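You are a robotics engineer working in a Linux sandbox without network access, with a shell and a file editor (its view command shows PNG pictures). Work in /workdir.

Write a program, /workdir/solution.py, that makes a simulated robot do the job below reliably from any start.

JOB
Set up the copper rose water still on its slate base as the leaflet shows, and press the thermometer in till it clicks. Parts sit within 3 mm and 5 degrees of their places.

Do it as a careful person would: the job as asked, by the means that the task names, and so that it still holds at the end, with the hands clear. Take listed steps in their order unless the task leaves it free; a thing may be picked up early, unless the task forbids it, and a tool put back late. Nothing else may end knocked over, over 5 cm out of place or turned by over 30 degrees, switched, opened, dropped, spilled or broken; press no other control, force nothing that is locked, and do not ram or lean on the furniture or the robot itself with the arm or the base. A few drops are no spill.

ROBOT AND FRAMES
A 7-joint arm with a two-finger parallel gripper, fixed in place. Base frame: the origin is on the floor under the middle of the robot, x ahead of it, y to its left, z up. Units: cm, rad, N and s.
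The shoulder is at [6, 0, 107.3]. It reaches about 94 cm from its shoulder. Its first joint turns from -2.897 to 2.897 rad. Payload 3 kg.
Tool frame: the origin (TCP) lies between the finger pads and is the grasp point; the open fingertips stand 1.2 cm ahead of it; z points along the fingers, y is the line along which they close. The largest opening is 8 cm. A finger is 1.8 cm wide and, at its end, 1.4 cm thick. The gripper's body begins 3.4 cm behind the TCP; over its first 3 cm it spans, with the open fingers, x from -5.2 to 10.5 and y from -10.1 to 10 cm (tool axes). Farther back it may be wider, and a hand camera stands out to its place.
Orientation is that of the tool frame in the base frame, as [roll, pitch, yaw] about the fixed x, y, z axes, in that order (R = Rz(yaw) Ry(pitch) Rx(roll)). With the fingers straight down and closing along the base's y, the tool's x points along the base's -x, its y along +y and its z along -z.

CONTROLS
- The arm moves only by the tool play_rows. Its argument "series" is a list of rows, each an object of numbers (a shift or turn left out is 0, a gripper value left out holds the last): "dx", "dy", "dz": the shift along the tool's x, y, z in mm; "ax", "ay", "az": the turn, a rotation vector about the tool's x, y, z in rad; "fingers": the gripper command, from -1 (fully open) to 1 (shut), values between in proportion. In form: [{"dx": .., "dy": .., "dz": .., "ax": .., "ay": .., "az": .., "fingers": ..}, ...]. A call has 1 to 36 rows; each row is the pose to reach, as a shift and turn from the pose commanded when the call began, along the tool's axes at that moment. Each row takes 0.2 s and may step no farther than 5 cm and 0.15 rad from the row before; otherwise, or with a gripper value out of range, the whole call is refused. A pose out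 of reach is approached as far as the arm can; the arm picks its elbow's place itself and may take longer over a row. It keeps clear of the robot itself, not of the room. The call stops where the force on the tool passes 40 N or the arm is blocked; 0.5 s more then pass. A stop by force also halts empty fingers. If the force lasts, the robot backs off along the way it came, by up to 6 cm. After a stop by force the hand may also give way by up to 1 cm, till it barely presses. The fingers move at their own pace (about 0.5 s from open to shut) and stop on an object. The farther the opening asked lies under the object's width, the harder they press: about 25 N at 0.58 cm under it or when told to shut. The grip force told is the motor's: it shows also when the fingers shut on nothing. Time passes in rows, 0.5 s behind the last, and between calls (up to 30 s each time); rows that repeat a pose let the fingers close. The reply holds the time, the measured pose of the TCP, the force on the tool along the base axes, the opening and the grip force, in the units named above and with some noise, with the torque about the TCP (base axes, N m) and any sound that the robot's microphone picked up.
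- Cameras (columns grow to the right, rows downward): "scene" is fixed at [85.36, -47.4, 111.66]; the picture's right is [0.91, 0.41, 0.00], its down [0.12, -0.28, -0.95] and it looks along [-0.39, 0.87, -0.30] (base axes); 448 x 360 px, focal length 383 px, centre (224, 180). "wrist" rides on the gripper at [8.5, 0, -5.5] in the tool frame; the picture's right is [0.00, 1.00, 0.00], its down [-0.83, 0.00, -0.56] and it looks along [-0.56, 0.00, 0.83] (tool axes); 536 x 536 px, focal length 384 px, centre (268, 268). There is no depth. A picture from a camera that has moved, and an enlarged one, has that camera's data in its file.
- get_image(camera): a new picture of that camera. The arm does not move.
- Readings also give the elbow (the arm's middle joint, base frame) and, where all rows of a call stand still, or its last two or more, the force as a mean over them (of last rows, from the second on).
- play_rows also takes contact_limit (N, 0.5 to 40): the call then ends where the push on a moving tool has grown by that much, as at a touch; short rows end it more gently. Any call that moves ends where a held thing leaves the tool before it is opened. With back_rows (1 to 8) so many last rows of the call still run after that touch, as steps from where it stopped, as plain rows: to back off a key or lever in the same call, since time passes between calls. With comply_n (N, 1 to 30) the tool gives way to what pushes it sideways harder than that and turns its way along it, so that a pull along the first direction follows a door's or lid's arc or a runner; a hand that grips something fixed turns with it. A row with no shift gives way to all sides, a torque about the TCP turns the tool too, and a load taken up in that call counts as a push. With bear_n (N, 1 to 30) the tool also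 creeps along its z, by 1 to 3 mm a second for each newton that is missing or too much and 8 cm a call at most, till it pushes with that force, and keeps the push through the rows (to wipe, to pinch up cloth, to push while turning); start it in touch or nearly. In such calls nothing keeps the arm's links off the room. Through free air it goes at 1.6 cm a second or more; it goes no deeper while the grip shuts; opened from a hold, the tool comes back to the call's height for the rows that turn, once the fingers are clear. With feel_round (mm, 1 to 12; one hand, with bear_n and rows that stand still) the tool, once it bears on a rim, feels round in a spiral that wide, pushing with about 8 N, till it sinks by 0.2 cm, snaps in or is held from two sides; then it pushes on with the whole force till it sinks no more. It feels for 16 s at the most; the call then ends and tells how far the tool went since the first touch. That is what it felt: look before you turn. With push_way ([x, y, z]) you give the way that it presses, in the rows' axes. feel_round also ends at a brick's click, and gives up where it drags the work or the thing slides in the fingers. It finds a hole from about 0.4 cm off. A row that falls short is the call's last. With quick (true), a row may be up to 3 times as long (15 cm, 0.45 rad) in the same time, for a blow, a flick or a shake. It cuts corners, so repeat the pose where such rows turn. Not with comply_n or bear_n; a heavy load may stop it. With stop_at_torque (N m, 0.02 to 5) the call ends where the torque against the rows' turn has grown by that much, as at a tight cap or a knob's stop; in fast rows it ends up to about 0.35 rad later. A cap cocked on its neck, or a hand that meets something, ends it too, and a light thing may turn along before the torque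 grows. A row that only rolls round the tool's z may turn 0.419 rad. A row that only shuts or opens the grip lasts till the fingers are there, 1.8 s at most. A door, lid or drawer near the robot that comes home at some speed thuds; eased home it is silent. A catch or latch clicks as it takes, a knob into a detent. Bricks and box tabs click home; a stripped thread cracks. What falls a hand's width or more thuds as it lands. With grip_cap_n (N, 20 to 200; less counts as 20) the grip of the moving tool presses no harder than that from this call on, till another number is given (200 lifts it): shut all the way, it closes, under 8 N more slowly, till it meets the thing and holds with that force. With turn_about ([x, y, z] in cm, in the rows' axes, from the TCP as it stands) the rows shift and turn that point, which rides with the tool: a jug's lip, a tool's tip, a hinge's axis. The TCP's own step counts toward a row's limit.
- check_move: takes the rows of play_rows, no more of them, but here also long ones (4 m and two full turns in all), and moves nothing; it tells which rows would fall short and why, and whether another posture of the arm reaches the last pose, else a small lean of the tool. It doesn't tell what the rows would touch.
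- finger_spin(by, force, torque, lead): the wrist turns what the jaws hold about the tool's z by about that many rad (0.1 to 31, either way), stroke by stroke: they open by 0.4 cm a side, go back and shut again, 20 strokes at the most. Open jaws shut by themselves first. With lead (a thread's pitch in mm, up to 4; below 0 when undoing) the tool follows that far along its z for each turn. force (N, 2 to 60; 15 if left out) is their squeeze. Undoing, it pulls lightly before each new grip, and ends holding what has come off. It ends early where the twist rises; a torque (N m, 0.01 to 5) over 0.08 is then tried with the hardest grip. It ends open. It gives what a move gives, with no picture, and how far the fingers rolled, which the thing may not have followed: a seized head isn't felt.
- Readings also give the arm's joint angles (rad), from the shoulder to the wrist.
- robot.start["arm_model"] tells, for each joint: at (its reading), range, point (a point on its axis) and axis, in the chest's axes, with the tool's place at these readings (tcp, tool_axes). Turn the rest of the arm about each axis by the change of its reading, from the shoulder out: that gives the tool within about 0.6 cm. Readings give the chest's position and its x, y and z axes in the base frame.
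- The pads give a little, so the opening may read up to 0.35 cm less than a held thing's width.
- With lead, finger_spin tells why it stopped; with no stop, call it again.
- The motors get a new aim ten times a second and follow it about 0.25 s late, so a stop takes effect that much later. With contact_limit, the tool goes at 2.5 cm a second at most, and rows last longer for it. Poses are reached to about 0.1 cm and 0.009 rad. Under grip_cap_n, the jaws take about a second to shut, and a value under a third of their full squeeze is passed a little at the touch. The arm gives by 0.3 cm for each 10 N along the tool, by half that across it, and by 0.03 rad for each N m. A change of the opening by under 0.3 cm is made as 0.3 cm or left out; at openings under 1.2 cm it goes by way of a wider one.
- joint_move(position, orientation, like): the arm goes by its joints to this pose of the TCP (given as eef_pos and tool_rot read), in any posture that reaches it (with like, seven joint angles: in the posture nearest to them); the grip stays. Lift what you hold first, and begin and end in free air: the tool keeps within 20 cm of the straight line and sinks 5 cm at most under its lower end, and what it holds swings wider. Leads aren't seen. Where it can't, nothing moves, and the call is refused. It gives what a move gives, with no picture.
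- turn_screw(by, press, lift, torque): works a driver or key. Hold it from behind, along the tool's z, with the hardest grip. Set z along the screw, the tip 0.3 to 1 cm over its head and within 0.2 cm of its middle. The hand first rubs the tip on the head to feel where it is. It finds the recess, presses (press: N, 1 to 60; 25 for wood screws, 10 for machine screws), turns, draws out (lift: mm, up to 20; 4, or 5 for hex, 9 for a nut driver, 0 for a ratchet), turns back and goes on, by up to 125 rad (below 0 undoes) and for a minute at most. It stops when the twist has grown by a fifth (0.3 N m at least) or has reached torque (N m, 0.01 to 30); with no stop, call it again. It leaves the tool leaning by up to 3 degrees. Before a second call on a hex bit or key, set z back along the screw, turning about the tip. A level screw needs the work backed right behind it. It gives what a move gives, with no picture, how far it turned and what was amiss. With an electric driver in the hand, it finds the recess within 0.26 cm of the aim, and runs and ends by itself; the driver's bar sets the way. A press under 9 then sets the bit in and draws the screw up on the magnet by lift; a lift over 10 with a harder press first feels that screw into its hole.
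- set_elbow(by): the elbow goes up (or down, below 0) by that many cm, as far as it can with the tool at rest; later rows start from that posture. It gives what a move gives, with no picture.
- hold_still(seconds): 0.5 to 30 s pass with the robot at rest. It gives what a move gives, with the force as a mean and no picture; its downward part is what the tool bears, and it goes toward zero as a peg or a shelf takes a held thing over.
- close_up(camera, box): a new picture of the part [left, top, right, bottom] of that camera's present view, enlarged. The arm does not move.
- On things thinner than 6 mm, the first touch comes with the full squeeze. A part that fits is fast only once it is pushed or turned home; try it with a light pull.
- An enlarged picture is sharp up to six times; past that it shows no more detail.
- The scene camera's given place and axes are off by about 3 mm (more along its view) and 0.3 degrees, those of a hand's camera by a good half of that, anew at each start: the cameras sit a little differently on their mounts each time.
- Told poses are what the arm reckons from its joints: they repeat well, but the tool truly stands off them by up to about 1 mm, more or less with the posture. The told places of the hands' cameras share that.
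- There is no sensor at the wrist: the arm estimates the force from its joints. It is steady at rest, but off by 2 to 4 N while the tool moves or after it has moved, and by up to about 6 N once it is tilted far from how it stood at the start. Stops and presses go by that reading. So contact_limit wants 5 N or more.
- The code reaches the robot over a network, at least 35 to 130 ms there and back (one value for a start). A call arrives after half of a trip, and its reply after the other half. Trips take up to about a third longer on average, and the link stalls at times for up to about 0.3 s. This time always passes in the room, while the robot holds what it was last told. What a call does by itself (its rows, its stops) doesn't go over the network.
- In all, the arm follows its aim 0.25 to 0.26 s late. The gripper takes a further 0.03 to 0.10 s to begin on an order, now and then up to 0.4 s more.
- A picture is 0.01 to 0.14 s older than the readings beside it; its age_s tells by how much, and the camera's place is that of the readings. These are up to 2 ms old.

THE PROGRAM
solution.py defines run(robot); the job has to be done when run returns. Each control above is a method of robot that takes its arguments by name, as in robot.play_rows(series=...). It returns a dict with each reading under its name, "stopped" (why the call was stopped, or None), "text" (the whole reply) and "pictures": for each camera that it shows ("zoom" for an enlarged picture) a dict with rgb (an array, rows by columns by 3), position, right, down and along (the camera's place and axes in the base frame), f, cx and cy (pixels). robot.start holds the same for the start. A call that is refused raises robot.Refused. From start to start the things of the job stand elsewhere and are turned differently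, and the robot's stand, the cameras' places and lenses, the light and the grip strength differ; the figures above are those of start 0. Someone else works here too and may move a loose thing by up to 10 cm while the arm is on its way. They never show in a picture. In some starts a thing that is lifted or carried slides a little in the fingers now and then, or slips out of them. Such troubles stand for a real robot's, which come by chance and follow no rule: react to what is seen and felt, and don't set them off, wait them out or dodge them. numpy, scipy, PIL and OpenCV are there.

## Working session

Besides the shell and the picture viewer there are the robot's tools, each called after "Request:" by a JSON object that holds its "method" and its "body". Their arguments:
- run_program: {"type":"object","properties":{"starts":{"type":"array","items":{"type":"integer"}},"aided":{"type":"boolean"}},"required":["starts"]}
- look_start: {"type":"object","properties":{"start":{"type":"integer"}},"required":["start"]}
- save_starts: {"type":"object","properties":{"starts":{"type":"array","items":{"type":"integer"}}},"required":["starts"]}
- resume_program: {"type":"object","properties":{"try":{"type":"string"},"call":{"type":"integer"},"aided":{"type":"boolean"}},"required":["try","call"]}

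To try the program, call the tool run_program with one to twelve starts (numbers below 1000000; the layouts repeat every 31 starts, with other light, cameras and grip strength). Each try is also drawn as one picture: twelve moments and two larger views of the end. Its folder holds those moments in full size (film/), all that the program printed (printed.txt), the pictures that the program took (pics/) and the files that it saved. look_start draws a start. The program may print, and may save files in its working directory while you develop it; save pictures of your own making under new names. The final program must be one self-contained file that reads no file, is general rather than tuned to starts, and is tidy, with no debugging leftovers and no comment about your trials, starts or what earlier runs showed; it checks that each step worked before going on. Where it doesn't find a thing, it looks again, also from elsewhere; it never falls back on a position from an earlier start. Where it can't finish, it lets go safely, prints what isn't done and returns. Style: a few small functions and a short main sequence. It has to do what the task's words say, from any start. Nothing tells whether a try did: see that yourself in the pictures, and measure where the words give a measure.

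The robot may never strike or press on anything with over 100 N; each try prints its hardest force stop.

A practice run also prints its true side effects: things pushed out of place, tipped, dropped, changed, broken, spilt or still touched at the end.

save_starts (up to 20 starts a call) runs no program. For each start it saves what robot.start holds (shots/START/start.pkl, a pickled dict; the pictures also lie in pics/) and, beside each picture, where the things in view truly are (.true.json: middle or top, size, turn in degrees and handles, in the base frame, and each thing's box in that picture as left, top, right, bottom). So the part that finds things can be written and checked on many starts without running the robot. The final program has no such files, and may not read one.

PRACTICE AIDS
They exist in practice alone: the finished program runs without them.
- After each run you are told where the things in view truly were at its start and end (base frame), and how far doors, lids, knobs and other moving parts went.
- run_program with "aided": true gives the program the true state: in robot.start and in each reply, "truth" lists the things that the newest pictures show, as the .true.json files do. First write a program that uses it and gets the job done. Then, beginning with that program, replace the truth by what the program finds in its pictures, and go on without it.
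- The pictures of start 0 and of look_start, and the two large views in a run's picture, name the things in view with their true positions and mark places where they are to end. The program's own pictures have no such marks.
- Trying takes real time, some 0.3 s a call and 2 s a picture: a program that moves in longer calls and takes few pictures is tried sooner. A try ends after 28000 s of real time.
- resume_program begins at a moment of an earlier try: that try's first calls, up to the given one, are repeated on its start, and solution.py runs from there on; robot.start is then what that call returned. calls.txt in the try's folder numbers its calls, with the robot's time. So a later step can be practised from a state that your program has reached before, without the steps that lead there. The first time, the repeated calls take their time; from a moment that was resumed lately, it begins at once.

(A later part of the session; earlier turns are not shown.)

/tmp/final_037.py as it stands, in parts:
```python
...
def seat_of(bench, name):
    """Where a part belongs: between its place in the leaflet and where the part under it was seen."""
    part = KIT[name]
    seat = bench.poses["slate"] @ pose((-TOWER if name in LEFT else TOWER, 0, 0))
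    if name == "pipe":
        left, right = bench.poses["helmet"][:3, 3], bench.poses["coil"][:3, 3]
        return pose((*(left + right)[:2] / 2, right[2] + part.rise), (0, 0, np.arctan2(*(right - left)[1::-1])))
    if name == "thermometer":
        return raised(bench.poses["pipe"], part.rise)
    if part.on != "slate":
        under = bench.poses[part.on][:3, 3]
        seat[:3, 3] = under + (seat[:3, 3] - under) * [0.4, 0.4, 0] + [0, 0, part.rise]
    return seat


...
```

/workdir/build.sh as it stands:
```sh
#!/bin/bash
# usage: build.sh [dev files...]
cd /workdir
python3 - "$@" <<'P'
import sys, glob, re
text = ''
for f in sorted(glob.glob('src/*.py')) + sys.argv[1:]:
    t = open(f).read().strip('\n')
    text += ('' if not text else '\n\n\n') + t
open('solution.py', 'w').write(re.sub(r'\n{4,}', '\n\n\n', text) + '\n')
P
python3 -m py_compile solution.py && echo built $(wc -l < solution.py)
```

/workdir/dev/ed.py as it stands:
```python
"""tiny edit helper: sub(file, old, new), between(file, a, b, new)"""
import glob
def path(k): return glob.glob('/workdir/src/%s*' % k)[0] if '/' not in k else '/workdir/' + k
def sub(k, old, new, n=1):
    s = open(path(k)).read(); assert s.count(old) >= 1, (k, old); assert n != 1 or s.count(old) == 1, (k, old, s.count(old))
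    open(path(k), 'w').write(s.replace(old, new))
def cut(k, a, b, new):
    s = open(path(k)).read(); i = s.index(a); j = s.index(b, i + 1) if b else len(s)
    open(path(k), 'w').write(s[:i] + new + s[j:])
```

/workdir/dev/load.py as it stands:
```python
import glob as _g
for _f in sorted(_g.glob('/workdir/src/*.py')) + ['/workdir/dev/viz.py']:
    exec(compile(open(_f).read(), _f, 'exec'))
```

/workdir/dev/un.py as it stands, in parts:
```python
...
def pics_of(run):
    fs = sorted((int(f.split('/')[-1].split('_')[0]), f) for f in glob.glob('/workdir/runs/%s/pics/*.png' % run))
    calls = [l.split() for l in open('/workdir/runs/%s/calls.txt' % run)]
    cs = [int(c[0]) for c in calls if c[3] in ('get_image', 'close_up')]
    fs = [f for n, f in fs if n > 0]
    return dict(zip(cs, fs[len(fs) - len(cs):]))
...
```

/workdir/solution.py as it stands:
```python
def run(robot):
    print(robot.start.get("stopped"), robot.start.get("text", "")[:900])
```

Request:
{"method": "resume_program", "body": {"try": "037_start210", "call": 363}}

```text
start 210: the program ran to its end; ended at 692 s after 0 calls; force stops 1, the hardest at 40 N; side effects: still thermometer is still touched; picture: runs/040_start210/film.png
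truly, at the start (base frame, cm): spirit burner middle [9.0, 47.4, 75.6], turned -60.0 degrees; wick holder middle [26.0, 38.0, 77.7], turned -45.0 degrees; stove ring middle [21.2, 59.3, 77.3], turned -52.0 degrees; copper boiler middle [31.7, 69.3, 77.8], turned 110.0 degrees; sieve plate middle [42.7, 62.6, 74.9], turned 145.0 degrees; copper column middle [9.3, 79.9, 77.1], turned -23.0 degrees; petal basket middle [1.2, 55.2, 76.8], turned -130.0 degrees; copper helmet middle [6.9, 65.5, 77.1], turned 118.0 degrees; rose water bottle middle [54.8, 26.2, 77.4], turned -7.0 degrees; steel funnel middle [15.5, 42.5, 76.0], turned 151.0 degrees; tripod middle [63.7, 17.9, 80.2], turned -45.0 degrees; cooler pot middle [61.2, 33.9, 77.9], turned 48.0 degrees; cooling coil middle [45.6, 23.0, 79.7], turned -168.0 degrees; cooler lid middle [77.7, 29.5, 75.1], turned -51.0 degrees; swan neck pipe middle [33.4, 39.1, 78.5], turned -45.0 degrees; dial thermometer middle [48.4, 6.1, 75.3], turned 0.0 degrees
truly, at the end (base frame, cm): stove ring middle [35.5, 51.8, 79.1], turned -66.0 degrees; copper boiler middle [35.6, 51.9, 85.4], turned 95.0 degrees; copper column middle [35.6, 51.8, 91.3], turned -140.0 degrees; copper helmet middle [35.5, 51.8, 96.5], turned 99.0 degrees; rose water bottle middle [46.5, 40.9, 79.2], turned -82.0 degrees; steel funnel middle [46.5, 40.8, 83.1], turned 152.0 degrees; tripod middle [46.8, 41.1, 82.0], turned -45.0 degrees; cooler pot middle [46.6, 40.9, 91.1], turned 19.0 degrees; cooling coil middle [46.6, 40.9, 91.9], turned -151.0 degrees; cooler lid middle [46.6, 41.0, 95.5], turned -20.0 degrees; swan neck pipe middle [41.0, 46.4, 100.3], turned -45.0 degrees; dial thermometer middle [41.0, 46.4, 104.4], turned 45.0 degrees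; slate base middle [40.9, 46.5, 75.5], turned -45.0 degrees; leaflet middle [66.4, 63.8, 87.3], turned -48.0 degrees
stopped in row 8: the force on the tool passed its limit at 40 N (the readings are from after the stop); the commanded pose is now the measured one clock: 692.5
eef_pos: [41.05, 46.44, 105.16]
tool_rot: [-3.141, 0.002, -1.949]
ft_force: [1.1, 0.1, 1.1]
mean force: [1.19, 0.44, 15.45]
ft_torque: [0.25, -0.09, 0.06]
grip_width: 2.87
grip_force: 40.1
joint angles: [0.654, 0.122, 0.279, 1.97, -0.038, 1.052, -0.241]
elbow: [13.9, 9.0, 137.69]
joints allow a turn about the tool's z of: [2.269, -3.316]
chest position: [-0.01, -0.0, 107.3]
chest axes: [[1.0, 0.0, 0.0], [0.0, 1.0, 0.0], [0.0, 0.0, 1.0]]
heard: snap
stops so far: 1, the hardest at 40 N
stopped in row 8: the force on the tool passed its limit at 40 N (the readings are from after the stop); the commanded pose is now the measured one
```

```bash
cd /workdir && python3 - <<'E'
exec(open('dev/ed.py').read())
sub('60', '[0.4, 0.4, 0]', '[0.75, 0.75, 0]')
E
./build.sh && diff solution.py /tmp/final_037.py
```

```text
built 1367
999c999
<         seat[:3, 3] = under + (seat[:3, 3] - under) * [0.75, 0.75, 0] + [0, 0, part.rise]
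---
>         seat[:3, 3] = under + (seat[:3, 3] - under) * [0.4, 0.4, 0] + [0, 0, part.rise]
```

Request:
{"method": "run_program", "body": {"starts": [222,223,224,225,226,227,228,229,230,231]}}

```text
start 222: the program ran to its end; ended at 669 s after 361 calls; force stops 0; side effects: none; picture: runs/041_start222/film.png
truly, at the start (base frame, cm): spirit burner middle [21.7, 47.7, 75.6], turned 169.0 degrees; wick holder middle [33.1, 38.1, 77.7], turned -45.0 degrees; stove ring middle [29.2, 59.6, 77.3], turned -45.0 degrees; copper boiler middle [35.4, 71.5, 77.8], turned 126.0 degrees; sieve plate middle [26.2, 40.4, 74.9], turned 148.0 degrees; copper column middle [10.9, 78.0, 77.1], turned -7.0 degrees; petal basket middle [8.1, 60.1, 76.8], turned 31.0 degrees; copper helmet middle [19.4, 65.6, 77.1], turned 36.0 degrees; rose water bottle middle [54.7, 13.6, 77.4], turned 61.0 degrees; steel funnel middle [50.8, 28.6, 75.3], turned -156.0 degrees; tripod middle [77.1, 40.6, 80.2], turned -82.0 degrees; cooler pot middle [60.6, 25.5, 77.9], turned -161.0 degrees; cooling coil middle [57.2, 58.9, 79.7], turned 9.0 degrees; cooler lid middle [79.7, 18.3, 75.1], turned -21.0 degrees; swan neck pipe middle [40.5, 39.1, 78.5], turned -45.0 degrees; dial thermometer middle [63.8, 11.6, 75.3], turned 140.0 degrees
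truly, at the end (base frame, cm): stove ring middle [42.7, 51.9, 79.1], turned -61.0 degrees; copper boiler middle [42.7, 51.9, 85.4], turned 110.0 degrees; copper column middle [42.7, 51.9, 91.3], turned -38.0 degrees; copper helmet middle [42.6, 51.9, 96.5], turned 10.0 degrees; rose water bottle middle [53.6, 40.9, 79.2], turned 121.0 degrees; steel funnel middle [53.6, 40.9, 83.1], turned 11.0 degrees; tripod middle [54.0, 41.2, 82.0], turned -45.0 degrees; cooler pot middle [53.6, 41.0, 91.1], turned -146.0 degrees; cooling coil middle [53.7, 41.0, 91.9], turned 9.0 degrees; cooler lid middle [53.6, 40.9, 95.5], turned 9.0 degrees; swan neck pipe middle [48.1, 46.4, 100.2], turned -45.0 degrees; dial thermometer middle [48.1, 46.4, 104.4], turned -145.0 degrees; slate base middle [47.9, 46.5, 75.5], turned -45.0 degrees
helmet: it slipped out of the fingers

start 223: the program ran to its end; ended at 748 s after 402 calls; force stops 0; side effects: none; picture: runs/041_start223/film.png
truly, at the start (base frame, cm): spirit burner middle [19.1, 58.3, 75.6], turned -106.0 degrees; wick holder middle [22.5, 34.5, 77.7], turned -45.0 degrees; stove ring middle [7.1, 51.7, 77.3], turned -115.0 degrees; copper boiler middle [24.3, 73.9, 77.8], turned -87.0 degrees; sieve plate middle [18.4, 46.9, 74.9], turned 48.0 degrees; copper column middle [-4.6, 64.9, 77.1], turned 41.0 degrees; petal basket middle [13.6, 41.9, 76.8], turned -136.0 degrees; copper helmet middle [9.6, 79.1, 77.1], turned -45.0 degrees; rose water bottle middle [67.7, 12.4, 77.4], turned -145.0 degrees; steel funnel middle [46.6, 51.1, 76.0], turned -13.0 degrees; tripod middle [57.6, 2.0, 80.2], turned 146.0 degrees; cooler pot middle [59.0, 31.1, 77.9], turned 134.0 degrees; cooling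 coil middle [47.9, 8.5, 79.7], turned 124.0 degrees; cooler lid middle [50.8, 23.7, 75.1], turned 116.0 degrees; swan neck pipe middle [29.9, 35.6, 78.5], turned -45.0 degrees; dial thermometer middle [67.7, 26.7, 75.3], turned 178.0 degrees
truly, at the end (base frame, cm): stove ring middle [32.0, 48.3, 79.1], turned -131.0 degrees; copper boiler middle [32.0, 48.4, 85.4], turned -102.0 degrees; copper column middle [32.1, 48.3, 91.3], turned 4.0 degrees; copper helmet middle [32.1, 48.3, 96.5], turned -75.0 degrees; rose water bottle middle [43.0, 37.4, 79.2], turned 33.0 degrees; steel funnel middle [43.0, 37.4, 83.1], turned -44.0 degrees; tripod middle [43.2, 36.9, 82.0], turned -165.0 degrees; cooler pot middle [43.1, 37.4, 91.1], turned 179.0 degrees; cooling coil middle [43.1, 37.4, 91.9], turned 153.0 degrees; cooler lid middle [43.1, 37.4, 95.5], turned 81.0 degrees; swan neck pipe middle [37.6, 42.8, 100.2], turned -45.0 degrees; dial thermometer middle [37.6, 42.8, 104.4], turned -151.0 degrees; slate base middle [37.3, 43.0, 75.5], turned -45.0 degrees
column: it slipped out of the fingers
petal basket: the fingers did not close on it

start 224: the program ran to its end; ended at 656 s after 365 calls; force stops 0; side effects: none; picture: runs/041_start224/film.png
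truly, at the start (base frame, cm): spirit burner middle [38.1, 20.5, 75.6], turned -86.0 degrees; wick holder middle [40.3, -1.5, 77.7], turned -90.0 degrees; stove ring middle [49.4, 17.8, 77.3], turned -5.0 degrees; copper boiler middle [76.3, 26.1, 77.8], turned 84.0 degrees; sieve plate middle [42.0, 39.5, 74.9], turned -142.0 degrees; copper column middle [56.3, 28.9, 77.1], turned -59.0 degrees; petal basket middle [41.5, 8.4, 76.8], turned 103.0 degrees; copper helmet middle [61.3, 18.1, 77.1], turned -64.0 degrees; rose water bottle middle [38.5, -44.1, 77.4], turned -27.0 degrees; steel funnel middle [40.3, -7.0, 77.5], turned -90.0 degrees; tripod middle [68.0, -29.3, 80.2], turned 166.0 degrees; cooler pot middle [54.7, -25.9, 77.9], turned -2.0 degrees; cooling coil middle [39.9, -29.6, 79.7], turned 49.0 degrees; cooler lid middle [54.1, -42.1, 75.1], turned -154.0 degrees; swan neck pipe middle [46.3, -6.0, 78.5], turned -90.0 degrees; dial thermometer middle [34.3, -13.8, 75.3], turned -81.0 degrees
truly, at the end (base frame, cm): stove ring middle [56.9, 1.5, 79.1], turned -20.0 degrees; copper boiler middle [57.0, 1.5, 85.4], turned 99.0 degrees; copper column middle [57.0, 1.5, 91.3], turned -89.0 degrees; copper helmet middle [56.9, 1.5, 96.5], turned -80.0 degrees; rose water bottle middle [56.8, -14.0, 79.2], turned 48.0 degrees; steel funnel middle [56.8, -14.0, 83.1], turned -30.0 degrees; tripod middle [57.3, -14.0, 82.0], turned -90.0 degrees; cooler pot middle [56.9, -14.0, 91.1], turned -49.0 degrees; cooling coil middle [56.9, -14.1, 91.9], turned 79.0 degrees; cooler lid middle [56.9, -14.0, 95.5], turned -124.0 degrees; swan neck pipe middle [56.9, -6.3, 100.2], turned -90.0 degrees; dial thermometer middle [56.9, -6.3, 104.4], turned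 -67.0 degrees; slate base middle [56.8, -6.0, 75.5], turned -90.0 degrees
petal basket: it is not where it was

start 225: the program ran to its end; ended at 626 s after 330 calls; force stops 0; side effects: none; picture: runs/041_start225/film.png
truly, at the start (base frame, cm): spirit burner middle [19.1, 32.9, 75.6], turned -41.0 degrees; wick holder middle [29.6, 27.4, 77.7], turned -45.0 degrees; stove ring middle [27.5, 51.1, 77.3], turned -43.0 degrees; copper boiler middle [34.5, 61.3, 77.8], turned -122.0 degrees; sieve plate middle [15.7, 59.2, 74.9], turned 137.0 degrees; copper column middle [8.2, 67.4, 77.1], turned 28.0 degrees; petal basket middle [14.4, 43.0, 76.8], turned -66.0 degrees; copper helmet middle [20.1, 77.3, 77.1], turned -13.0 degrees; rose water bottle middle [58.3, 42.7, 77.4], turned -113.0 degrees; steel funnel middle [33.4, 23.5, 77.5], turned -45.0 degrees; tripod middle [74.4, 33.3, 80.2], turned 22.0 degrees; cooler pot middle [49.0, 7.7, 77.9], turned 170.0 degrees; cooling coil middle [60.9, 20.5, 79.7], turned -152.0 degrees; cooler lid middle [62.7, -2.9, 75.1], turned -16.0 degrees; swan neck pipe middle [37.0, 28.5, 78.5], turned -45.0 degrees; dial thermometer middle [78.4, 16.3, 75.3], turned 155.0 degrees
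truly, at the end (base frame, cm): stove ring middle [39.1, 41.2, 79.1], turned -58.0 degrees; copper boiler middle [39.2, 41.2, 85.4], turned -137.0 degrees; copper column middle [39.1, 41.2, 91.3], turned -3.0 degrees; copper helmet middle [39.1, 41.2, 96.5], turned -48.0 degrees; rose water bottle middle [50.1, 30.2, 79.2], turned -158.0 degrees; steel funnel middle [50.0, 30.3, 83.1], turned 16.0 degrees; tripod middle [49.7, 30.4, 82.0], turned 75.0 degrees; cooler pot middle [50.1, 30.3, 91.1], turned -130.0 degrees; cooling coil middle [50.1, 30.3, 91.9], turned -107.0 degrees; cooler lid middle [50.1, 30.4, 95.5], turned 30.0 degrees; swan neck pipe middle [44.6, 35.7, 100.2], turned -45.0 degrees; dial thermometer middle [44.6, 35.7, 104.4], turned -175.0 degrees; slate base middle [44.4, 35.9, 75.5], turned -45.0 degrees

start 226: the program ran to its end; ended at 585 s after 327 calls; force stops 0; side effects: none; picture: runs/041_start226/film.png
truly, at the start (base frame, cm): spirit burner middle [51.9, -7.3, 75.6], turned 145.0 degrees; wick holder middle [41.6, -22.5, 77.7], turned -135.0 degrees; stove ring middle [85.9, -35.4, 77.3], turned 119.0 degrees; copper boiler middle [73.4, -29.4, 77.8], turned 131.0 degrees; sieve plate middle [54.4, -16.5, 74.9], turned -52.0 degrees; copper column middle [65.5, -15.4, 77.1], turned -29.0 degrees; petal basket middle [67.9, 0.5, 76.8], turned 160.0 degrees; copper helmet middle [82.8, -4.5, 77.1], turned -128.0 degrees; rose water bottle middle [32.5, -37.5, 77.4], turned 112.0 degrees; steel funnel middle [33.3, -22.3, 76.0], turned 81.0 degrees; tripod middle [41.8, -62.3, 80.2], turned 174.0 degrees; cooler pot middle [29.9, -54.0, 77.9], turned 1.0 degrees; cooling coil middle [66.9, -42.0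, 79.7], turned 22.0 degrees; cooler lid middle [12.1, -60.7, 75.1], turned 85.0 degrees; swan neck pipe middle [42.6, -29.9, 78.5], turned -135.0 degrees; dial thermometer middle [26.0, -33.1, 75.3], turned 99.0 degrees
truly, at the end (base frame, cm): stove ring middle [55.4, -32.1, 79.1], turned 0.0 degrees; copper boiler middle [55.4, -32.0, 85.4], turned 131.0 degrees; copper column middle [55.4, -32.0, 91.3], turned -44.0 degrees; copper helmet middle [55.4, -31.9, 96.5], turned -156.0 degrees; rose water bottle middle [44.5, -43.0, 79.2], turned -144.0 degrees; steel funnel middle [44.4, -43.0, 83.1], turned 97.0 degrees; tripod middle [44.7, -43.4, 82.0], turned -135.0 degrees; cooler pot middle [44.5, -43.0, 91.1], turned 0.0 degrees; cooling coil middle [44.5, -43.0, 91.9], turned -8.0 degrees; cooler lid middle [44.6, -43.0, 95.5], turned 135.0 degrees; swan neck pipe middle [49.9, -37.5, 100.2], turned -135.0 degrees; dial thermometer middle [49.9, -37.5, 104.4], turned 99.0 degrees; slate base middle [50.1, -37.3, 75.5], turned -135.0 degrees

start 227: the program ran to its end; ended at 2136 s after 1053 calls; force stops 0; side effects: still thermometer on the floor; picture: runs/041_start227/film.png
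truly, at the start (base frame, cm): spirit burner middle [15.2, 50.9, 75.6], turned 49.0 degrees; wick holder middle [29.6, 34.5, 77.7], turned -45.0 degrees; stove ring middle [25.4, 54.7, 77.3], turned -56.0 degrees; copper boiler middle [34.8, 66.1, 77.8], turned -85.0 degrees; sieve plate middle [20.3, 42.5, 74.9], turned 14.0 degrees; copper column middle [11.3, 73.2, 77.1], turned -176.0 degrees; petal basket middle [14.2, 60.2, 76.8], turned 34.0 degrees; copper helmet middle [23.7, 77.0, 77.1], turned -82.0 degrees; rose water bottle middle [71.3, 6.2, 77.4], turned -4.0 degrees; steel funnel middle [60.5, 43.1, 76.0], turned 102.0 degrees; tripod middle [68.2, 35.5, 80.2], turned -150.0 degrees; cooler pot middle [62.6, 20.0, 77.9], turned -82.0 degrees; cooling coil middle [49.6, 14.1, 79.7], turned -48.0 degrees; cooler lid middle [84.1, 30.3, 75.1], turned 92.0 degrees; swan neck pipe middle [37.0, 35.6, 78.5], turned -45.0 degrees; dial thermometer middle [36.0, 22.3, 75.3], turned 135.0 degrees
truly, at the end (base frame, cm): stove ring middle [39.1, 48.3, 79.1], turned -71.0 degrees; copper boiler middle [39.1, 48.4, 85.4], turned -99.0 degrees; copper column middle [39.0, 48.4, 91.3], turned 151.0 degrees; copper helmet middle [39.1, 48.4, 96.5], turned -98.0 degrees; rose water bottle middle [50.0, 37.3, 79.2], turned 99.0 degrees; steel funnel middle [50.1, 37.4, 83.1], turned 178.0 degrees; tripod middle [50.2, 37.0, 82.0], turned -165.0 degrees; cooler pot middle [50.1, 37.4, 91.1], turned -19.0 degrees; cooler lid middle [50.1, 37.4, 95.5], turned -15.0 degrees; swan neck pipe middle [44.6, 42.9, 100.2], turned -45.0 degrees; slate base middle [44.4, 43.0, 75.5], turned -45.0 degrees; leaflet middle [58.3, 69.0, 87.3], turned -46.0 degrees
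thermometer: it slipped out of the fingers
thermometer: it is nowhere to be seen
thermometer: it is nowhere to be seen
thermometer: it is nowhere to be seen
thermometer: it is nowhere to be seen
thermometer: it is nowhere to be seen
thermometer: it is not where it was
thermometer: it is not where it was
thermometer: it is nowhere to be seen
thermometer: it is nowhere to be seen
thermometer: it is nowhere to be seen
Stopped: the thermometer could not be fitted. Not fitted: thermometer

start 228: the program ran to its end; ended at 660 s after 360 calls; force stops 0; side effects: none; picture: runs/041_start228/film.png
truly, at the start (base frame, cm): spirit burner middle [37.7, 66.9, 75.6], turned 140.0 degrees; wick holder middle [26.0, 38.0, 77.7], turned -45.0 degrees; stove ring middle [27.9, 71.0, 77.3], turned -138.0 degrees; copper boiler middle [32.8, 82.7, 77.8], turned -129.0 degrees; sieve plate middle [17.7, 48.3, 74.9], turned 76.0 degrees; copper column middle [20.7, 79.3, 77.1], turned -19.0 degrees; petal basket middle [6.0, 59.3, 76.8], turned -160.0 degrees; copper helmet middle [17.1, 65.6, 77.1], turned -158.0 degrees; rose water bottle middle [60.6, 8.7, 77.4], turned 32.0 degrees; steel funnel middle [51.9, 55.6, 76.0], turned 37.0 degrees; tripod middle [73.9, 26.7, 80.2], turned -76.0 degrees; cooler pot middle [55.2, 26.3, 77.9], turned -53.0 degrees; cooling coil middle [39.6, 26.7, 79.7], turned -48.0 degrees; cooler lid middle [46.8, 18.2, 75.1], turned -31.0 degrees; swan neck pipe middle [33.4, 39.1, 78.5], turned -45.0 degrees; dial thermometer middle [58.1, 17.1, 75.3], turned 80.0 degrees
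truly, at the end (base frame, cm): stove ring middle [35.6, 51.8, 79.1], turned -139.0 degrees; copper boiler middle [35.5, 51.9, 85.4], turned 81.0 degrees; copper column middle [35.6, 51.9, 91.3], turned -124.0 degrees; copper helmet middle [35.6, 51.8, 96.5], turned -172.0 degrees; rose water bottle middle [46.6, 40.9, 79.2], turned 105.0 degrees; steel funnel middle [46.6, 40.9, 83.1], turned 114.0 degrees; tripod middle [46.9, 41.1, 82.0], turned -45.0 degrees; cooler pot middle [46.6, 40.9, 91.1], turned -99.0 degrees; cooling coil middle [46.5, 40.9, 91.9], turned -35.0 degrees; cooler lid middle [46.5, 40.9, 95.5], turned 29.0 degrees; swan neck pipe middle [41.1, 46.4, 100.2], turned -45.0 degrees; dial thermometer middle [41.1, 46.4, 104.4], turned 115.0 degrees; slate base middle [40.9, 46.5, 75.5], turned -45.0 degrees
boiler: it slipped out of the fingers

start 229: the program ran to its end; ended at 1213 s after 516 calls; force stops 1, the hardest at 40 N; side effects: none; picture: runs/041_start229/film.png
truly, at the start (base frame, cm): spirit burner middle [17.4, 38.2, 75.6], turned 90.0 degrees; wick holder middle [29.5, 27.4, 77.7], turned -45.0 degrees; stove ring middle [23.5, 47.8, 77.3], turned -44.0 degrees; copper boiler middle [33.4, 60.1, 77.8], turned -133.0 degrees; sieve plate middle [22.6, 30.3, 74.9], turned 22.0 degrees; copper column middle [18.5, 76.2, 77.1], turned -179.0 degrees; petal basket middle [6.7, 48.0, 76.8], turned 166.0 degrees; copper helmet middle [13.2, 56.8, 77.1], turned 72.0 degrees; rose water bottle middle [51.7, -1.1, 77.4], turned 106.0 degrees; steel funnel middle [37.8, 11.6, 76.0], turned 24.0 degrees; tripod middle [69.6, 22.6, 80.2], turned 138.0 degrees; cooler pot middle [58.0, 14.0, 77.9],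 turned -18.0 degrees; cooling coil middle [44.3, 17.7, 79.7], turned 40.0 degrees; cooler lid middle [78.9, 13.0, 75.1], turned -123.0 degrees; swan neck pipe middle [37.0, 28.5, 78.5], turned -45.0 degrees; dial thermometer middle [60.0, -0.3, 75.3], turned 18.0 degrees
truly, at the end (base frame, cm): stove ring middle [39.1, 41.3, 79.1], turned -58.0 degrees; copper boiler middle [39.1, 41.3, 85.4], turned -148.0 degrees; copper column middle [39.2, 41.3, 91.3], turned 153.0 degrees; copper helmet middle [39.2, 41.4, 96.5], turned 47.0 degrees; rose water bottle middle [50.0, 30.4, 79.2], turned -131.0 degrees; steel funnel middle [50.1, 30.3, 83.1], turned 25.0 degrees; tripod middle [50.3, 29.9, 82.0], turned -165.0 degrees; cooler pot middle [50.2, 30.4, 91.1], turned 73.0 degrees; cooling coil middle [50.2, 30.4, 91.9], turned 56.0 degrees; cooler lid middle [50.2, 30.5, 95.5], turned -105.0 degrees; swan neck pipe middle [44.7, 35.9, 100.2], turned -45.0 degrees; dial thermometer middle [44.7, 35.9, 104.4], turned 63.0 degrees; slate base middle [44.4, 36.0, 75.5], turned -45.0 degrees
bottle: it does not sit in its place

start 230: the program ran to its end; ended at 1145 s after 511 calls; force stops 0; side effects: none; picture: runs/041_start230/film.png
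truly, at the start (base frame, cm): spirit burner middle [12.2, 69.7, 75.6], turned -165.0 degrees; wick holder middle [26.0, 38.0, 77.7], turned -45.0 degrees; stove ring middle [20.7, 59.3, 77.3], turned -33.0 degrees; copper boiler middle [29.3, 69.9, 77.8], turned -159.0 degrees; sieve plate middle [14.0, 49.8, 74.9], turned 38.0 degrees; copper column middle [21.9, 83.0, 77.1], turned 101.0 degrees; petal basket middle [1.2, 76.8, 76.8], turned -3.0 degrees; copper helmet middle [3.1, 63.7, 77.1], turned 6.0 degrees; rose water bottle middle [41.6, 27.5, 77.4], turned 124.0 degrees; steel funnel middle [20.9, 46.1, 76.0], turned 125.0 degrees; tripod middle [67.9, 41.1, 80.2], turned 77.0 degrees; cooler pot middle [56.9, 28.4, 77.9], turned 60.0 degrees; cooling coil middle [57.7, 14.4, 79.7], turned 102.0 degrees; swan neck pipe middle [33.4, 39.1, 78.5], turned -45.0 degrees; dial thermometer middle [45.0, 18.5, 75.3], turned -11.0 degrees
truly, at the end (base frame, cm): stove ring middle [35.6, 51.9, 79.1], turned -49.0 degrees; copper boiler middle [35.6, 51.9, 85.4], turned -174.0 degrees; copper column middle [35.6, 51.9, 91.3], turned -50.0 degrees; copper helmet middle [35.5, 52.0, 96.5], turned -22.0 degrees; rose water bottle middle [46.4, 40.9, 79.2], turned 86.0 degrees; steel funnel middle [46.5, 40.9, 83.1], turned 170.0 degrees; tripod middle [46.1, 41.0, 82.0], turned 75.0 degrees; cooler pot middle [46.6, 40.9, 91.1], turned 45.0 degrees; cooling coil middle [46.6, 41.0, 91.9], turned 132.0 degrees; cooler lid middle [46.5, 41.0, 95.5], turned 158.0 degrees; swan neck pipe middle [41.0, 46.5, 100.2], turned -45.0 degrees; dial thermometer middle [41.0, 46.4, 104.4], turned 18.0 degrees; slate base middle [40.9, 46.5, 75.5], turned -45.0 degrees
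spirit burner: it is not where it was
bottle: it does not sit in its place

start 231: the program ran to its end; ended at 701 s after 378 calls; force stops 0; side effects: none; picture: runs/041_start231/film.png
truly, at the start (base frame, cm): spirit burner middle [7.9, 60.3, 75.6], turned -48.0 degrees; wick holder middle [22.5, 48.7, 77.7], turned -45.0 degrees; stove ring middle [20.4, 69.5, 77.3], turned -42.0 degrees; copper boiler middle [28.5, 78.7, 77.8], turned -40.0 degrees; sieve plate middle [14.0, 56.0, 74.9], turned -155.0 degrees; copper column middle [9.9, 82.2, 77.1], turned -103.0 degrees; petal basket middle [7.2, 71.4, 76.8], turned -29.0 degrees; copper helmet middle [-2.2, 77.7, 77.1], turned -54.0 degrees; rose water bottle middle [41.0, 34.7, 77.4], turned 165.0 degrees; steel funnel middle [24.7, 38.2, 76.0], turned -67.0 degrees; tripod middle [69.4, 50.1, 80.2], turned 161.0 degrees; cooler pot middle [52.2, 36.4, 77.9], turned -43.0 degrees; cooling coil middle [44.6, 27.8, 79.7], turned -48.0 degrees; cooler lid middle [63.9, 28.0, 75.1], turned -64.0 degrees; swan neck pipe middle [29.9, 49.7, 78.5], turned -45.0 degrees; dial thermometer middle [48.1, 16.1, 75.3], turned 165.0 degrees
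truly, at the end (base frame, cm): stove ring middle [32.0, 62.5, 79.1], turned -42.0 degrees; copper boiler middle [32.1, 62.5, 85.4], turned -162.0 degrees; copper column middle [32.1, 62.5, 91.3], turned 108.0 degrees; copper helmet middle [32.1, 62.5, 96.5], turned -76.0 degrees; rose water bottle middle [42.9, 51.6, 79.2], turned -77.0 degrees; steel funnel middle [42.9, 51.5, 83.1], turned -53.0 degrees; tripod middle [43.1, 51.1, 82.0], turned -165.0 degrees; cooler pot middle [43.0, 51.6, 91.1], turned 46.0 degrees; cooling coil middle [43.0, 51.6, 91.9], turned -34.0 degrees; cooler lid middle [43.0, 51.6, 95.5], turned -41.0 degrees; swan neck pipe middle [37.5, 57.0, 100.2], turned -45.0 degrees; dial thermometer middle [37.5, 57.0, 104.4], turned -150.0 degrees; slate base middle [37.3, 57.1, 75.5], turned -45.0 degrees
petal basket: it slipped out of the fingers
helmet: it slipped out of the fingers
```

```bash
cd /workdir && cp solution.py /tmp/final_041.py && rm -rf /tmp/src_041 && cp -r src /tmp/src_041; cat dev/mont.py dev/un.py; ls runs/041_start227/pics | sed -n 95,150p | tr '\n' ' '; ls runs/041_start227/film
```

```text
"""mont.py run a b [ncols] [size]: montage of the program's pictures number a..b"""
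import sys, glob, cv2, numpy as np
d = 'runs/' + sys.argv[1]; a, b = int(sys.argv[2]), int(sys.argv[3]); nc = int(sys.argv[4]) if len(sys.argv) > 4 else 5; s = int(sys.argv[5]) if len(sys.argv) > 5 else 260
fs = sorted((int(f.split('/')[-1].split('_')[0]), f) for f in glob.glob(d + '/pics/*.png'))
ims = []
for n, f in fs:
    if a <= n <= b:
        im = cv2.resize(cv2.imread(f), (s, s), interpolation=cv2.INTER_AREA); cv2.putText(im, str(n), (3, 16), 0, .55, (0, 255, 255), 2); ims.append(im)
ims += [0 * ims[0]] * (-len(ims) % nc)
cv2.imwrite('pics/m.png', np.vstack([np.hstack(ims[i:i + nc]) for i in range(0, len(ims), nc)])); print(len(ims))
"""offline helpers for unaided runs (pictures + json only)"""
exec(open('/workdir/dev/load.py').read())
def pics_of(run):
    fs = sorted((int(f.split('/')[-1].split('_')[0]), f) for f in glob.glob('/workdir/runs/%s/pics/*.png' % run))
    calls = [l.split() for l in open('/workdir/runs/%s/calls.txt' % run)]
    cs = [int(c[0]) for c in calls if c[3] in ('get_image', 'close_up')]
    fs = [f for n, f in fs if n > 0]
    return dict(zip(cs, fs[len(fs) - len(cs):]))
def upic(f, mount=np.eye(4), opening=8.0):
    d = json.load(open(f[:-4] + '.json')); d['rgb'] = cv2.imread(f)[:, :, ::-1].copy()
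    return mkpic(d, opening, mount)
def ubench(run, xy, yaw=-45, upto='pipe'):
    P = pics_of(run); cs = sorted(P)
    guess = pose((*xy, SLATE_TOP), (0, 0, np.radians(yaw))) @ pose((0.25, 0, 0))
    b = Bench(); b.poses['slate'], mount = calibrate([upic(P[c]) for c in cs[2:6]], SLATE, guess)
    b.poses['leaflet'] = b.poses['slate'] @ pose((0, 24, -1.8))
    find_leaflet([upic(P[c], mount) for c in cs[6:14]], b, b.poses['leaflet'])
    for n in KIT:
        if n == upto: break
        b.poses[n] = seat_of(b, n); b.done.append(n)
    return P, b, mount
1036_wrist.json 1036_wrist.png 1038_wrist.json 1038_wrist.png 1040_wrist.json 1040_wrist.png 1042_wrist.json 1042_wrist.png 1044_wrist.json 1044_wrist.png 1046_wrist.json 1046_wrist.png 1048_wrist.json 1048_wrist.png 1050_wrist.json 1050_wrist.png 1052_wrist.json 1052_wrist.png 1054_wrist.json 1054_wrist.png 1056_wrist.json 1056_wrist.png 105_zoom.json 105_zoom.png 1060_wrist.json 1060_wrist.png 1062_wrist.json 1062_wrist.png 1064_wrist.json 1064_wrist.png 1067_wrist.json 1067_wrist.png 1069_wrist.json 1069_wrist.png 1071_wrist.json 1071_wrist.png 1073_wrist.json 1073_wrist.png 1076_wrist.json 1076_wrist.png 1078_wrist.json 1078_wrist.png 107_wrist.json 107_wrist.png 1080_wrist.json 1080_wrist.png 1082_wrist.json 1082_wrist.png 1084_wrist.json 1084_wrist.png 1087_wrist.json 1087_wrist.png 1089_wrist.json 1089_wrist.png 1091_wrist.json 1091_wrist.png 00_0s.png
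01_54s.png
02_135s.png
03_191s.png
04_295s.png
05_456s.png
06_712s.png
07_953s.png
08_1175s.png
09_1384s.png
10_1740s.png
11_2136s.png
```

View /workdir/runs/041_start227/film.png

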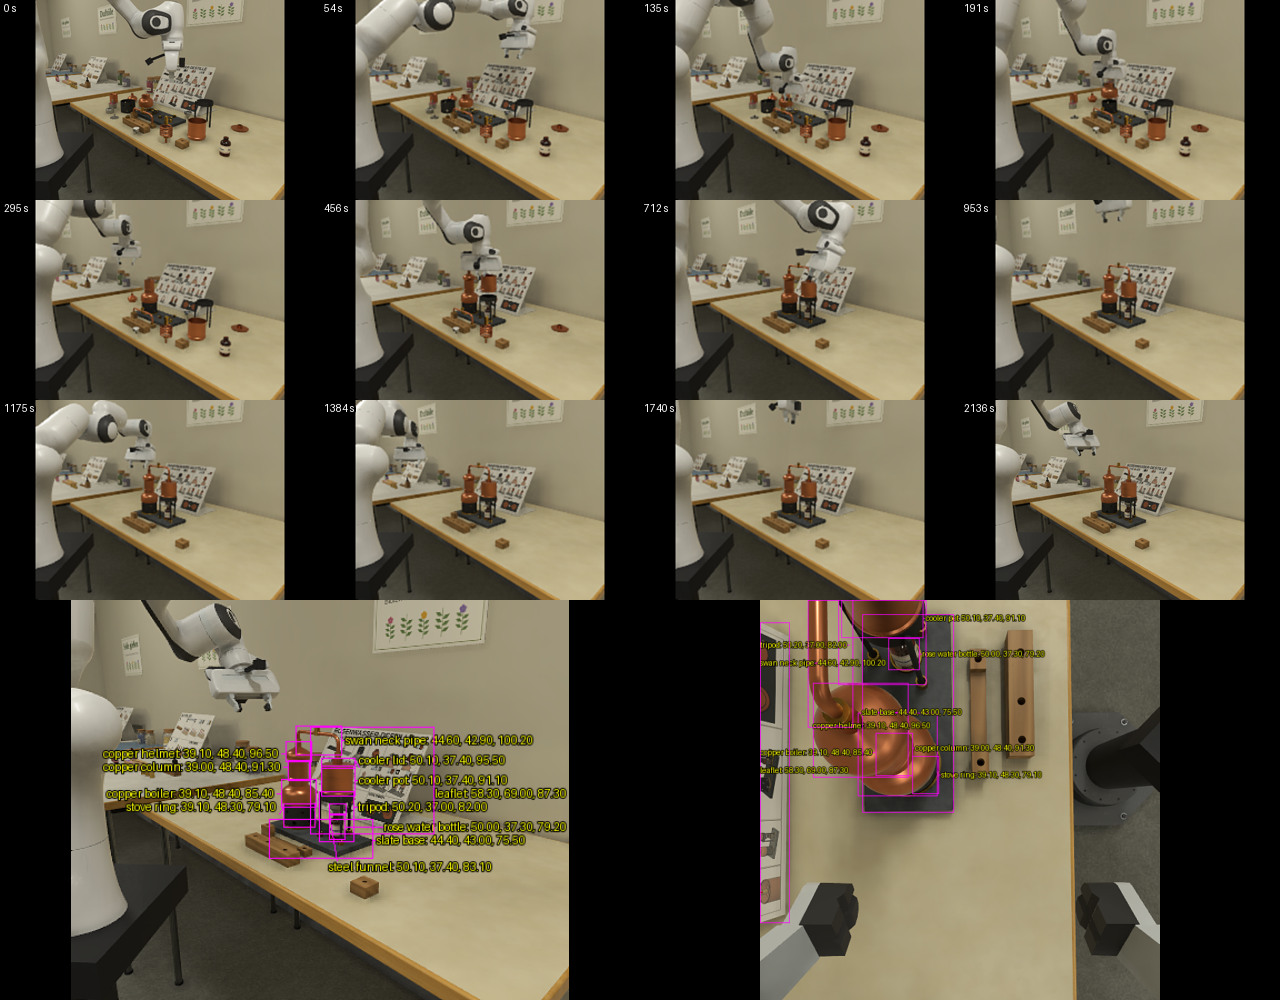

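```bash
cd /workdir && cat > dev/pl.py <<'E'
"""pl.py run a b: calls a..b with the picture numbers and camera places"""
exec(open('/workdir/dev/un.py').read())
import sys
P = pics_of(sys.argv[1]); a, b = map(int, sys.argv[2:4]); prev = 0
for l in open('/workdir/runs/%s/calls.txt' % sys.argv[1]):
    c = l.split(); n = int(c[0]); t = float(c[1])
    if a <= n <= b:
        if n in P:
            d = json.load(open(P[n][:-4] + '.json')); print(n, c[3], P[n].split('/')[-1], np.round(d['position'], 1), np.round(d['along'], 2))
        else: print(n, c[3], '%.1f' % t, '(%.1f)' % (t - prev))
    prev = t
E
python3 dev/pl.py 041_start227 305 345
```

```text
305 play_rows 543.6 (0.9)
306 play_rows 545.6 (2.0)
307 play_rows 547.0 (1.4)
308 close_up 349_zoom.png [31.4 29.4 95.9] [ 0.37  0.41 -0.83]
309 play_rows 550.2 (3.2)
310 close_up 351_zoom.png [ 39.1  36.5 113.3] [ 0.37  0.42 -0.83]
311 play_rows 552.3 (2.1)
312 play_rows 555.3 (3.0)
313 play_rows 556.4 (1.1)
314 play_rows 558.4 (2.0)
315 close_up 356_zoom.png [ 39.1  36.4 115.6] [ 0.37  0.43 -0.82]
316 play_rows 563.8 (5.3)
317 get_image 358_wrist.png [ 35.2  21.7 109.7] [ 0.12  0.09 -0.99]
318 play_rows 569.0 (5.1)
319 close_up 361_zoom.png [30.6 15.7 87.8] [ 0.35  0.44 -0.83]
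320 play_rows 570.5 (1.4)
321 play_rows 572.5 (2.0)
322 play_rows 573.5 (1.0)
323 play_rows 575.4 (1.9)
324 play_rows 576.6 (1.2)
325 play_rows 577.8 (1.2)
326 play_rows 579.8 (2.0)
327 play_rows 582.8 (3.0)
328 get_image 370_wrist.png [ 34.9  22.4 112.2] [ 0.15 -0.01 -0.99]
329 play_rows 586.5 (3.6)
330 set_elbow 587.4 (0.9)
331 get_image 373_wrist.png [ 35.8  21.3 112.2] [ 0.03  0.14 -0.99]
332 play_rows 592.2 (4.8)
333 set_elbow 593.3 (1.1)
334 get_image 376_wrist.png [ 24.4  28.1 100.9] [ 0.51 -0.25 -0.83]
335 play_rows 596.8 (3.4)
336 get_image 378_wrist.png [ 35.5  21.8 104.2] [ 0.11  0.1  -0.99]
337 play_rows 598.9 (2.0)
338 get_image 380_wrist.png [ 26.4  13.6 101.1] [ 0.41  0.38 -0.83]
339 play_rows 602.2 (3.3)
340 get_image 383_wrist.png [ 40.7  10.3 101. ] [-0.21  0.52 -0.83]
341 play_rows 616.1 (13.9)
342 play_rows 617.4 (1.3)
343 get_image 386_wrist.png [ 47.2  21.8 102.9] [ 0.37 -0.43 -0.83]
344 play_rows 620.9 (3.4)
345 get_image 388_wrist.png [ 54.9  11.7 106.1] [ 0.14  0.05 -0.99]
```

```bash
cd /workdir && python3 dev/mont.py 041_start227 358 383 4 320
```

```text
8
```

View /workdir/pics/m.png

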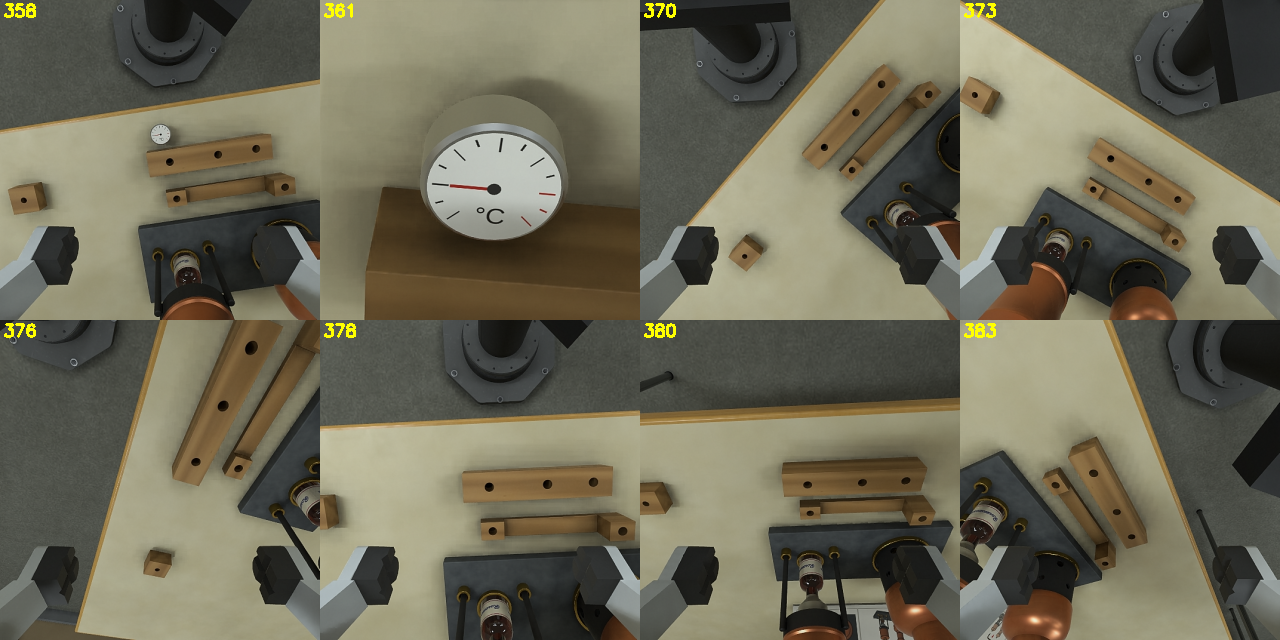

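```bash
cd /workdir && python3 dev/pl.py 041_start229 172 260
```

```text
172 close_up 202_zoom.png [14.4 48.3 93.4] [-0.08  0.56 -0.83]
173 play_rows 320.9 (4.0)
174 close_up 204_zoom.png [ 36.   33.4 109.2] [ 0.2   0.52 -0.83]
175 play_rows 322.9 (1.9)
176 play_rows 324.1 (1.2)
177 play_rows 327.3 (3.2)
178 play_rows 328.2 (0.9)
179 play_rows 330.2 (2.0)
180 close_up 211_zoom.png [ 35.9  33.3 110.8] [ 0.21  0.52 -0.83]
181 play_rows 334.7 (4.5)
182 get_image 213_wrist.png [ 50.8  -1.  111. ] [ 0.15 -0.01 -0.99]
183 play_rows 340.6 (5.8)
184 close_up 215_zoom.png [43.5 -3.2 89.7] [ 0.55  0.14 -0.83]
185 play_rows 342.2 (1.5)
186 play_rows 343.9 (1.7)
187 play_rows 345.3 (1.4)
188 play_rows 347.3 (2.0)
189 play_rows 348.6 (1.3)
190 close_up 222_zoom.png [43.5 -3.1 91.7] [ 0.55  0.13 -0.83]
191 play_rows 353.7 (5.0)
192 close_up 224_zoom.png [50.1 21.9 89.2] [ 0.01  0.56 -0.83]
193 play_rows 355.7 (2.0)
194 play_rows 358.2 (2.5)
195 play_rows 359.6 (1.4)
196 close_up 228_zoom.png [50.  21.9 87.7] [ 0.    0.56 -0.83]
197 play_rows 361.0 (1.3)
198 play_rows 363.7 (2.7)
199 play_rows 365.0 (1.3)
200 close_up 233_zoom.png [50.  21.8 87.7] [ 0.01  0.56 -0.83]
201 play_rows 366.5 (1.4)
202 play_rows 369.1 (2.6)
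203 play_rows 370.4 (1.3)
204 close_up 237_zoom.png [50.  21.9 87.7] [ 0.    0.56 -0.83]
205 play_rows 371.9 (1.4)
206 play_rows 374.4 (2.5)
207 play_rows 375.8 (1.4)
208 close_up 241_zoom.png [50.  22.  87.7] [ 0.    0.56 -0.83]
209 play_rows 377.2 (1.3)
210 play_rows 380.2 (3.0)
211 play_rows 381.2 (1.0)
212 play_rows 382.5 (1.3)
213 play_rows 384.1 (1.6)
214 play_rows 385.7 (1.6)
215 play_rows 386.6 (0.9)
216 play_rows 388.4 (1.8)
217 play_rows 390.4 (2.0)
218 close_up 252_zoom.png [49.8 22.3 91.2] [ 0.01  0.57 -0.82]
219 play_rows 391.7 (1.1)
220 play_rows 393.8 (2.1)
221 play_rows 398.0 (4.2)
222 get_image 256_wrist.png [ 48.9  30.4 112.3] [ 0.15 -0.02 -0.99]
223 play_rows 401.7 (3.6)
224 get_image 258_wrist.png [ 49.7  29.2 112.3] [ 0.04  0.14 -0.99]
225 play_rows 406.6 (4.8)
226 get_image 261_wrist.png [ 38.7  36.6 102.8] [ 0.49 -0.28 -0.82]
227 play_rows 410.0 (3.4)
228 get_image 263_wrist.png [ 49.4  29.7 105.9] [ 0.12  0.09 -0.99]
229 play_rows 412.1 (2.0)
230 get_image 265_wrist.png [ 40.1  21.9 102.8] [ 0.43  0.36 -0.83]
231 play_rows 415.4 (3.3)
232 get_image 267_wrist.png [ 54.3  18.  102.8] [-0.18  0.53 -0.83]
233 play_rows 450.8 (35.4)
234 get_image 270_wrist.png [ 42.   34.6 102.7] [ 0.38 -0.21 -0.9 ]
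235 play_rows 454.3 (3.4)
236 get_image 272_wrist.png [ 49.4  29.8 104.2] [ 0.11  0.09 -0.99]
237 play_rows 456.3 (2.0)
238 get_image 274_wrist.png [ 40.1  21.8 101. ] [ 0.43  0.36 -0.83]
239 play_rows 459.6 (3.2)
240 get_image 276_wrist.png [ 54.2  18.  100.9] [-0.18  0.53 -0.83]
241 play_rows 494.8 (35.1)
242 get_image 279_wrist.png [ 47.1  50.2 100.9] [ 0.52 -0.22 -0.83]
243 play_rows 498.3 (3.4)
244 get_image 281_wrist.png [ 55.7  41.5 103.8] [ 0.2   0.21 -0.96]
245 play_rows 500.2 (1.8)
246 get_image 283_wrist.png [ 50.1  35.8 101. ] [ 0.39  0.4  -0.83]
247 play_rows 503.5 (3.2)
248 get_image 285_wrist.png [ 64.6  33.3 101. ] [-0.24  0.51 -0.83]
249 play_rows 538.7 (35.2)
250 play_rows 540.1 (1.4)
251 get_image 289_wrist.png [ 55.4  28.9 101. ] [ 0.4  -0.39 -0.83]
252 play_rows 543.5 (3.4)
253 get_image 291_wrist.png [ 64.   19.5 104.2] [ 0.13  0.06 -0.99]
254 play_rows 545.6 (2.0)
255 get_image 293_wrist.png [ 52.9  14.5 101. ] [ 0.51  0.23 -0.83]
256 play_rows 549.1 (3.4)
257 get_image 295_wrist.png [ 65.6   6.9 101. ] [-0.03  0.56 -0.83]
258 play_rows 583.9 (34.7)
259 get_image 298_wrist.png [ 52.3  48.3 101. ] [ 0.5  -0.26 -0.83]
260 play_rows 587.4 (3.4)
```

```bash
cd /workdir && python3 dev/mont.py 041_start229 215 267 4 320; python3 dev/pl.py 041_start230 196 260 | grep -v play_rows
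```

```text
16
200 close_up 232_zoom.png [ 34.1  43.6 106.4] [ 0.09  0.55 -0.83]
202 get_image 235_wrist.png [  3.   62.8 111.2] [-0.    0.15 -0.99]
204 close_up 237_zoom.png [ 5.5 55.8 91.5] [-0.17  0.53 -0.83]
210 close_up 243_zoom.png [ 5.6 55.6 93.4] [-0.17  0.53 -0.83]
212 close_up 245_zoom.png [ 33.9  43.6 109. ] [ 0.11  0.55 -0.83]
218 close_up 252_zoom.png [ 34.   43.6 110.8] [ 0.11  0.55 -0.83]
220 get_image 254_wrist.png [ 40.8  27.  111. ] [ 0.12  0.09 -0.99]
222 close_up 256_zoom.png [33.  28.7 89.7] [ 0.55 -0.07 -0.83]
228 close_up 263_zoom.png [33.2 28.7 91.8] [ 0.56 -0.07 -0.83]
230 close_up 265_zoom.png [47.7 32.4 89.1] [-0.08  0.57 -0.82]
240 close_up 275_zoom.png [47.6 32.7 91.6] [-0.09  0.57 -0.81]
244 get_image 280_wrist.png [ 45.3  40.8 112.3] [ 0.15  0.01 -0.99]
246 get_image 282_wrist.png [ 46.3  39.8 112.3] [ 0.01  0.15 -0.99]
248 get_image 284_wrist.png [ 34.   44.8 102.8] [ 0.54 -0.17 -0.83]
250 get_image 286_wrist.png [ 45.9  40.2 105.9] [ 0.09  0.12 -0.99]
252 get_image 288_wrist.png [ 38.2  30.9 102.8] [ 0.36  0.44 -0.83]
254 get_image 290_wrist.png [ 53.   29.7 102.9] [-0.28  0.48 -0.83]
256 get_image 293_wrist.png [ 34.   44.8 101. ] [ 0.54 -0.17 -0.83]
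258 get_image 295_wrist.png [ 45.8  40.2 104.2] [ 0.09  0.11 -0.99]
260 get_image 297_wrist.png [ 38.3  30.8 101. ] [ 0.35  0.44 -0.83]
```

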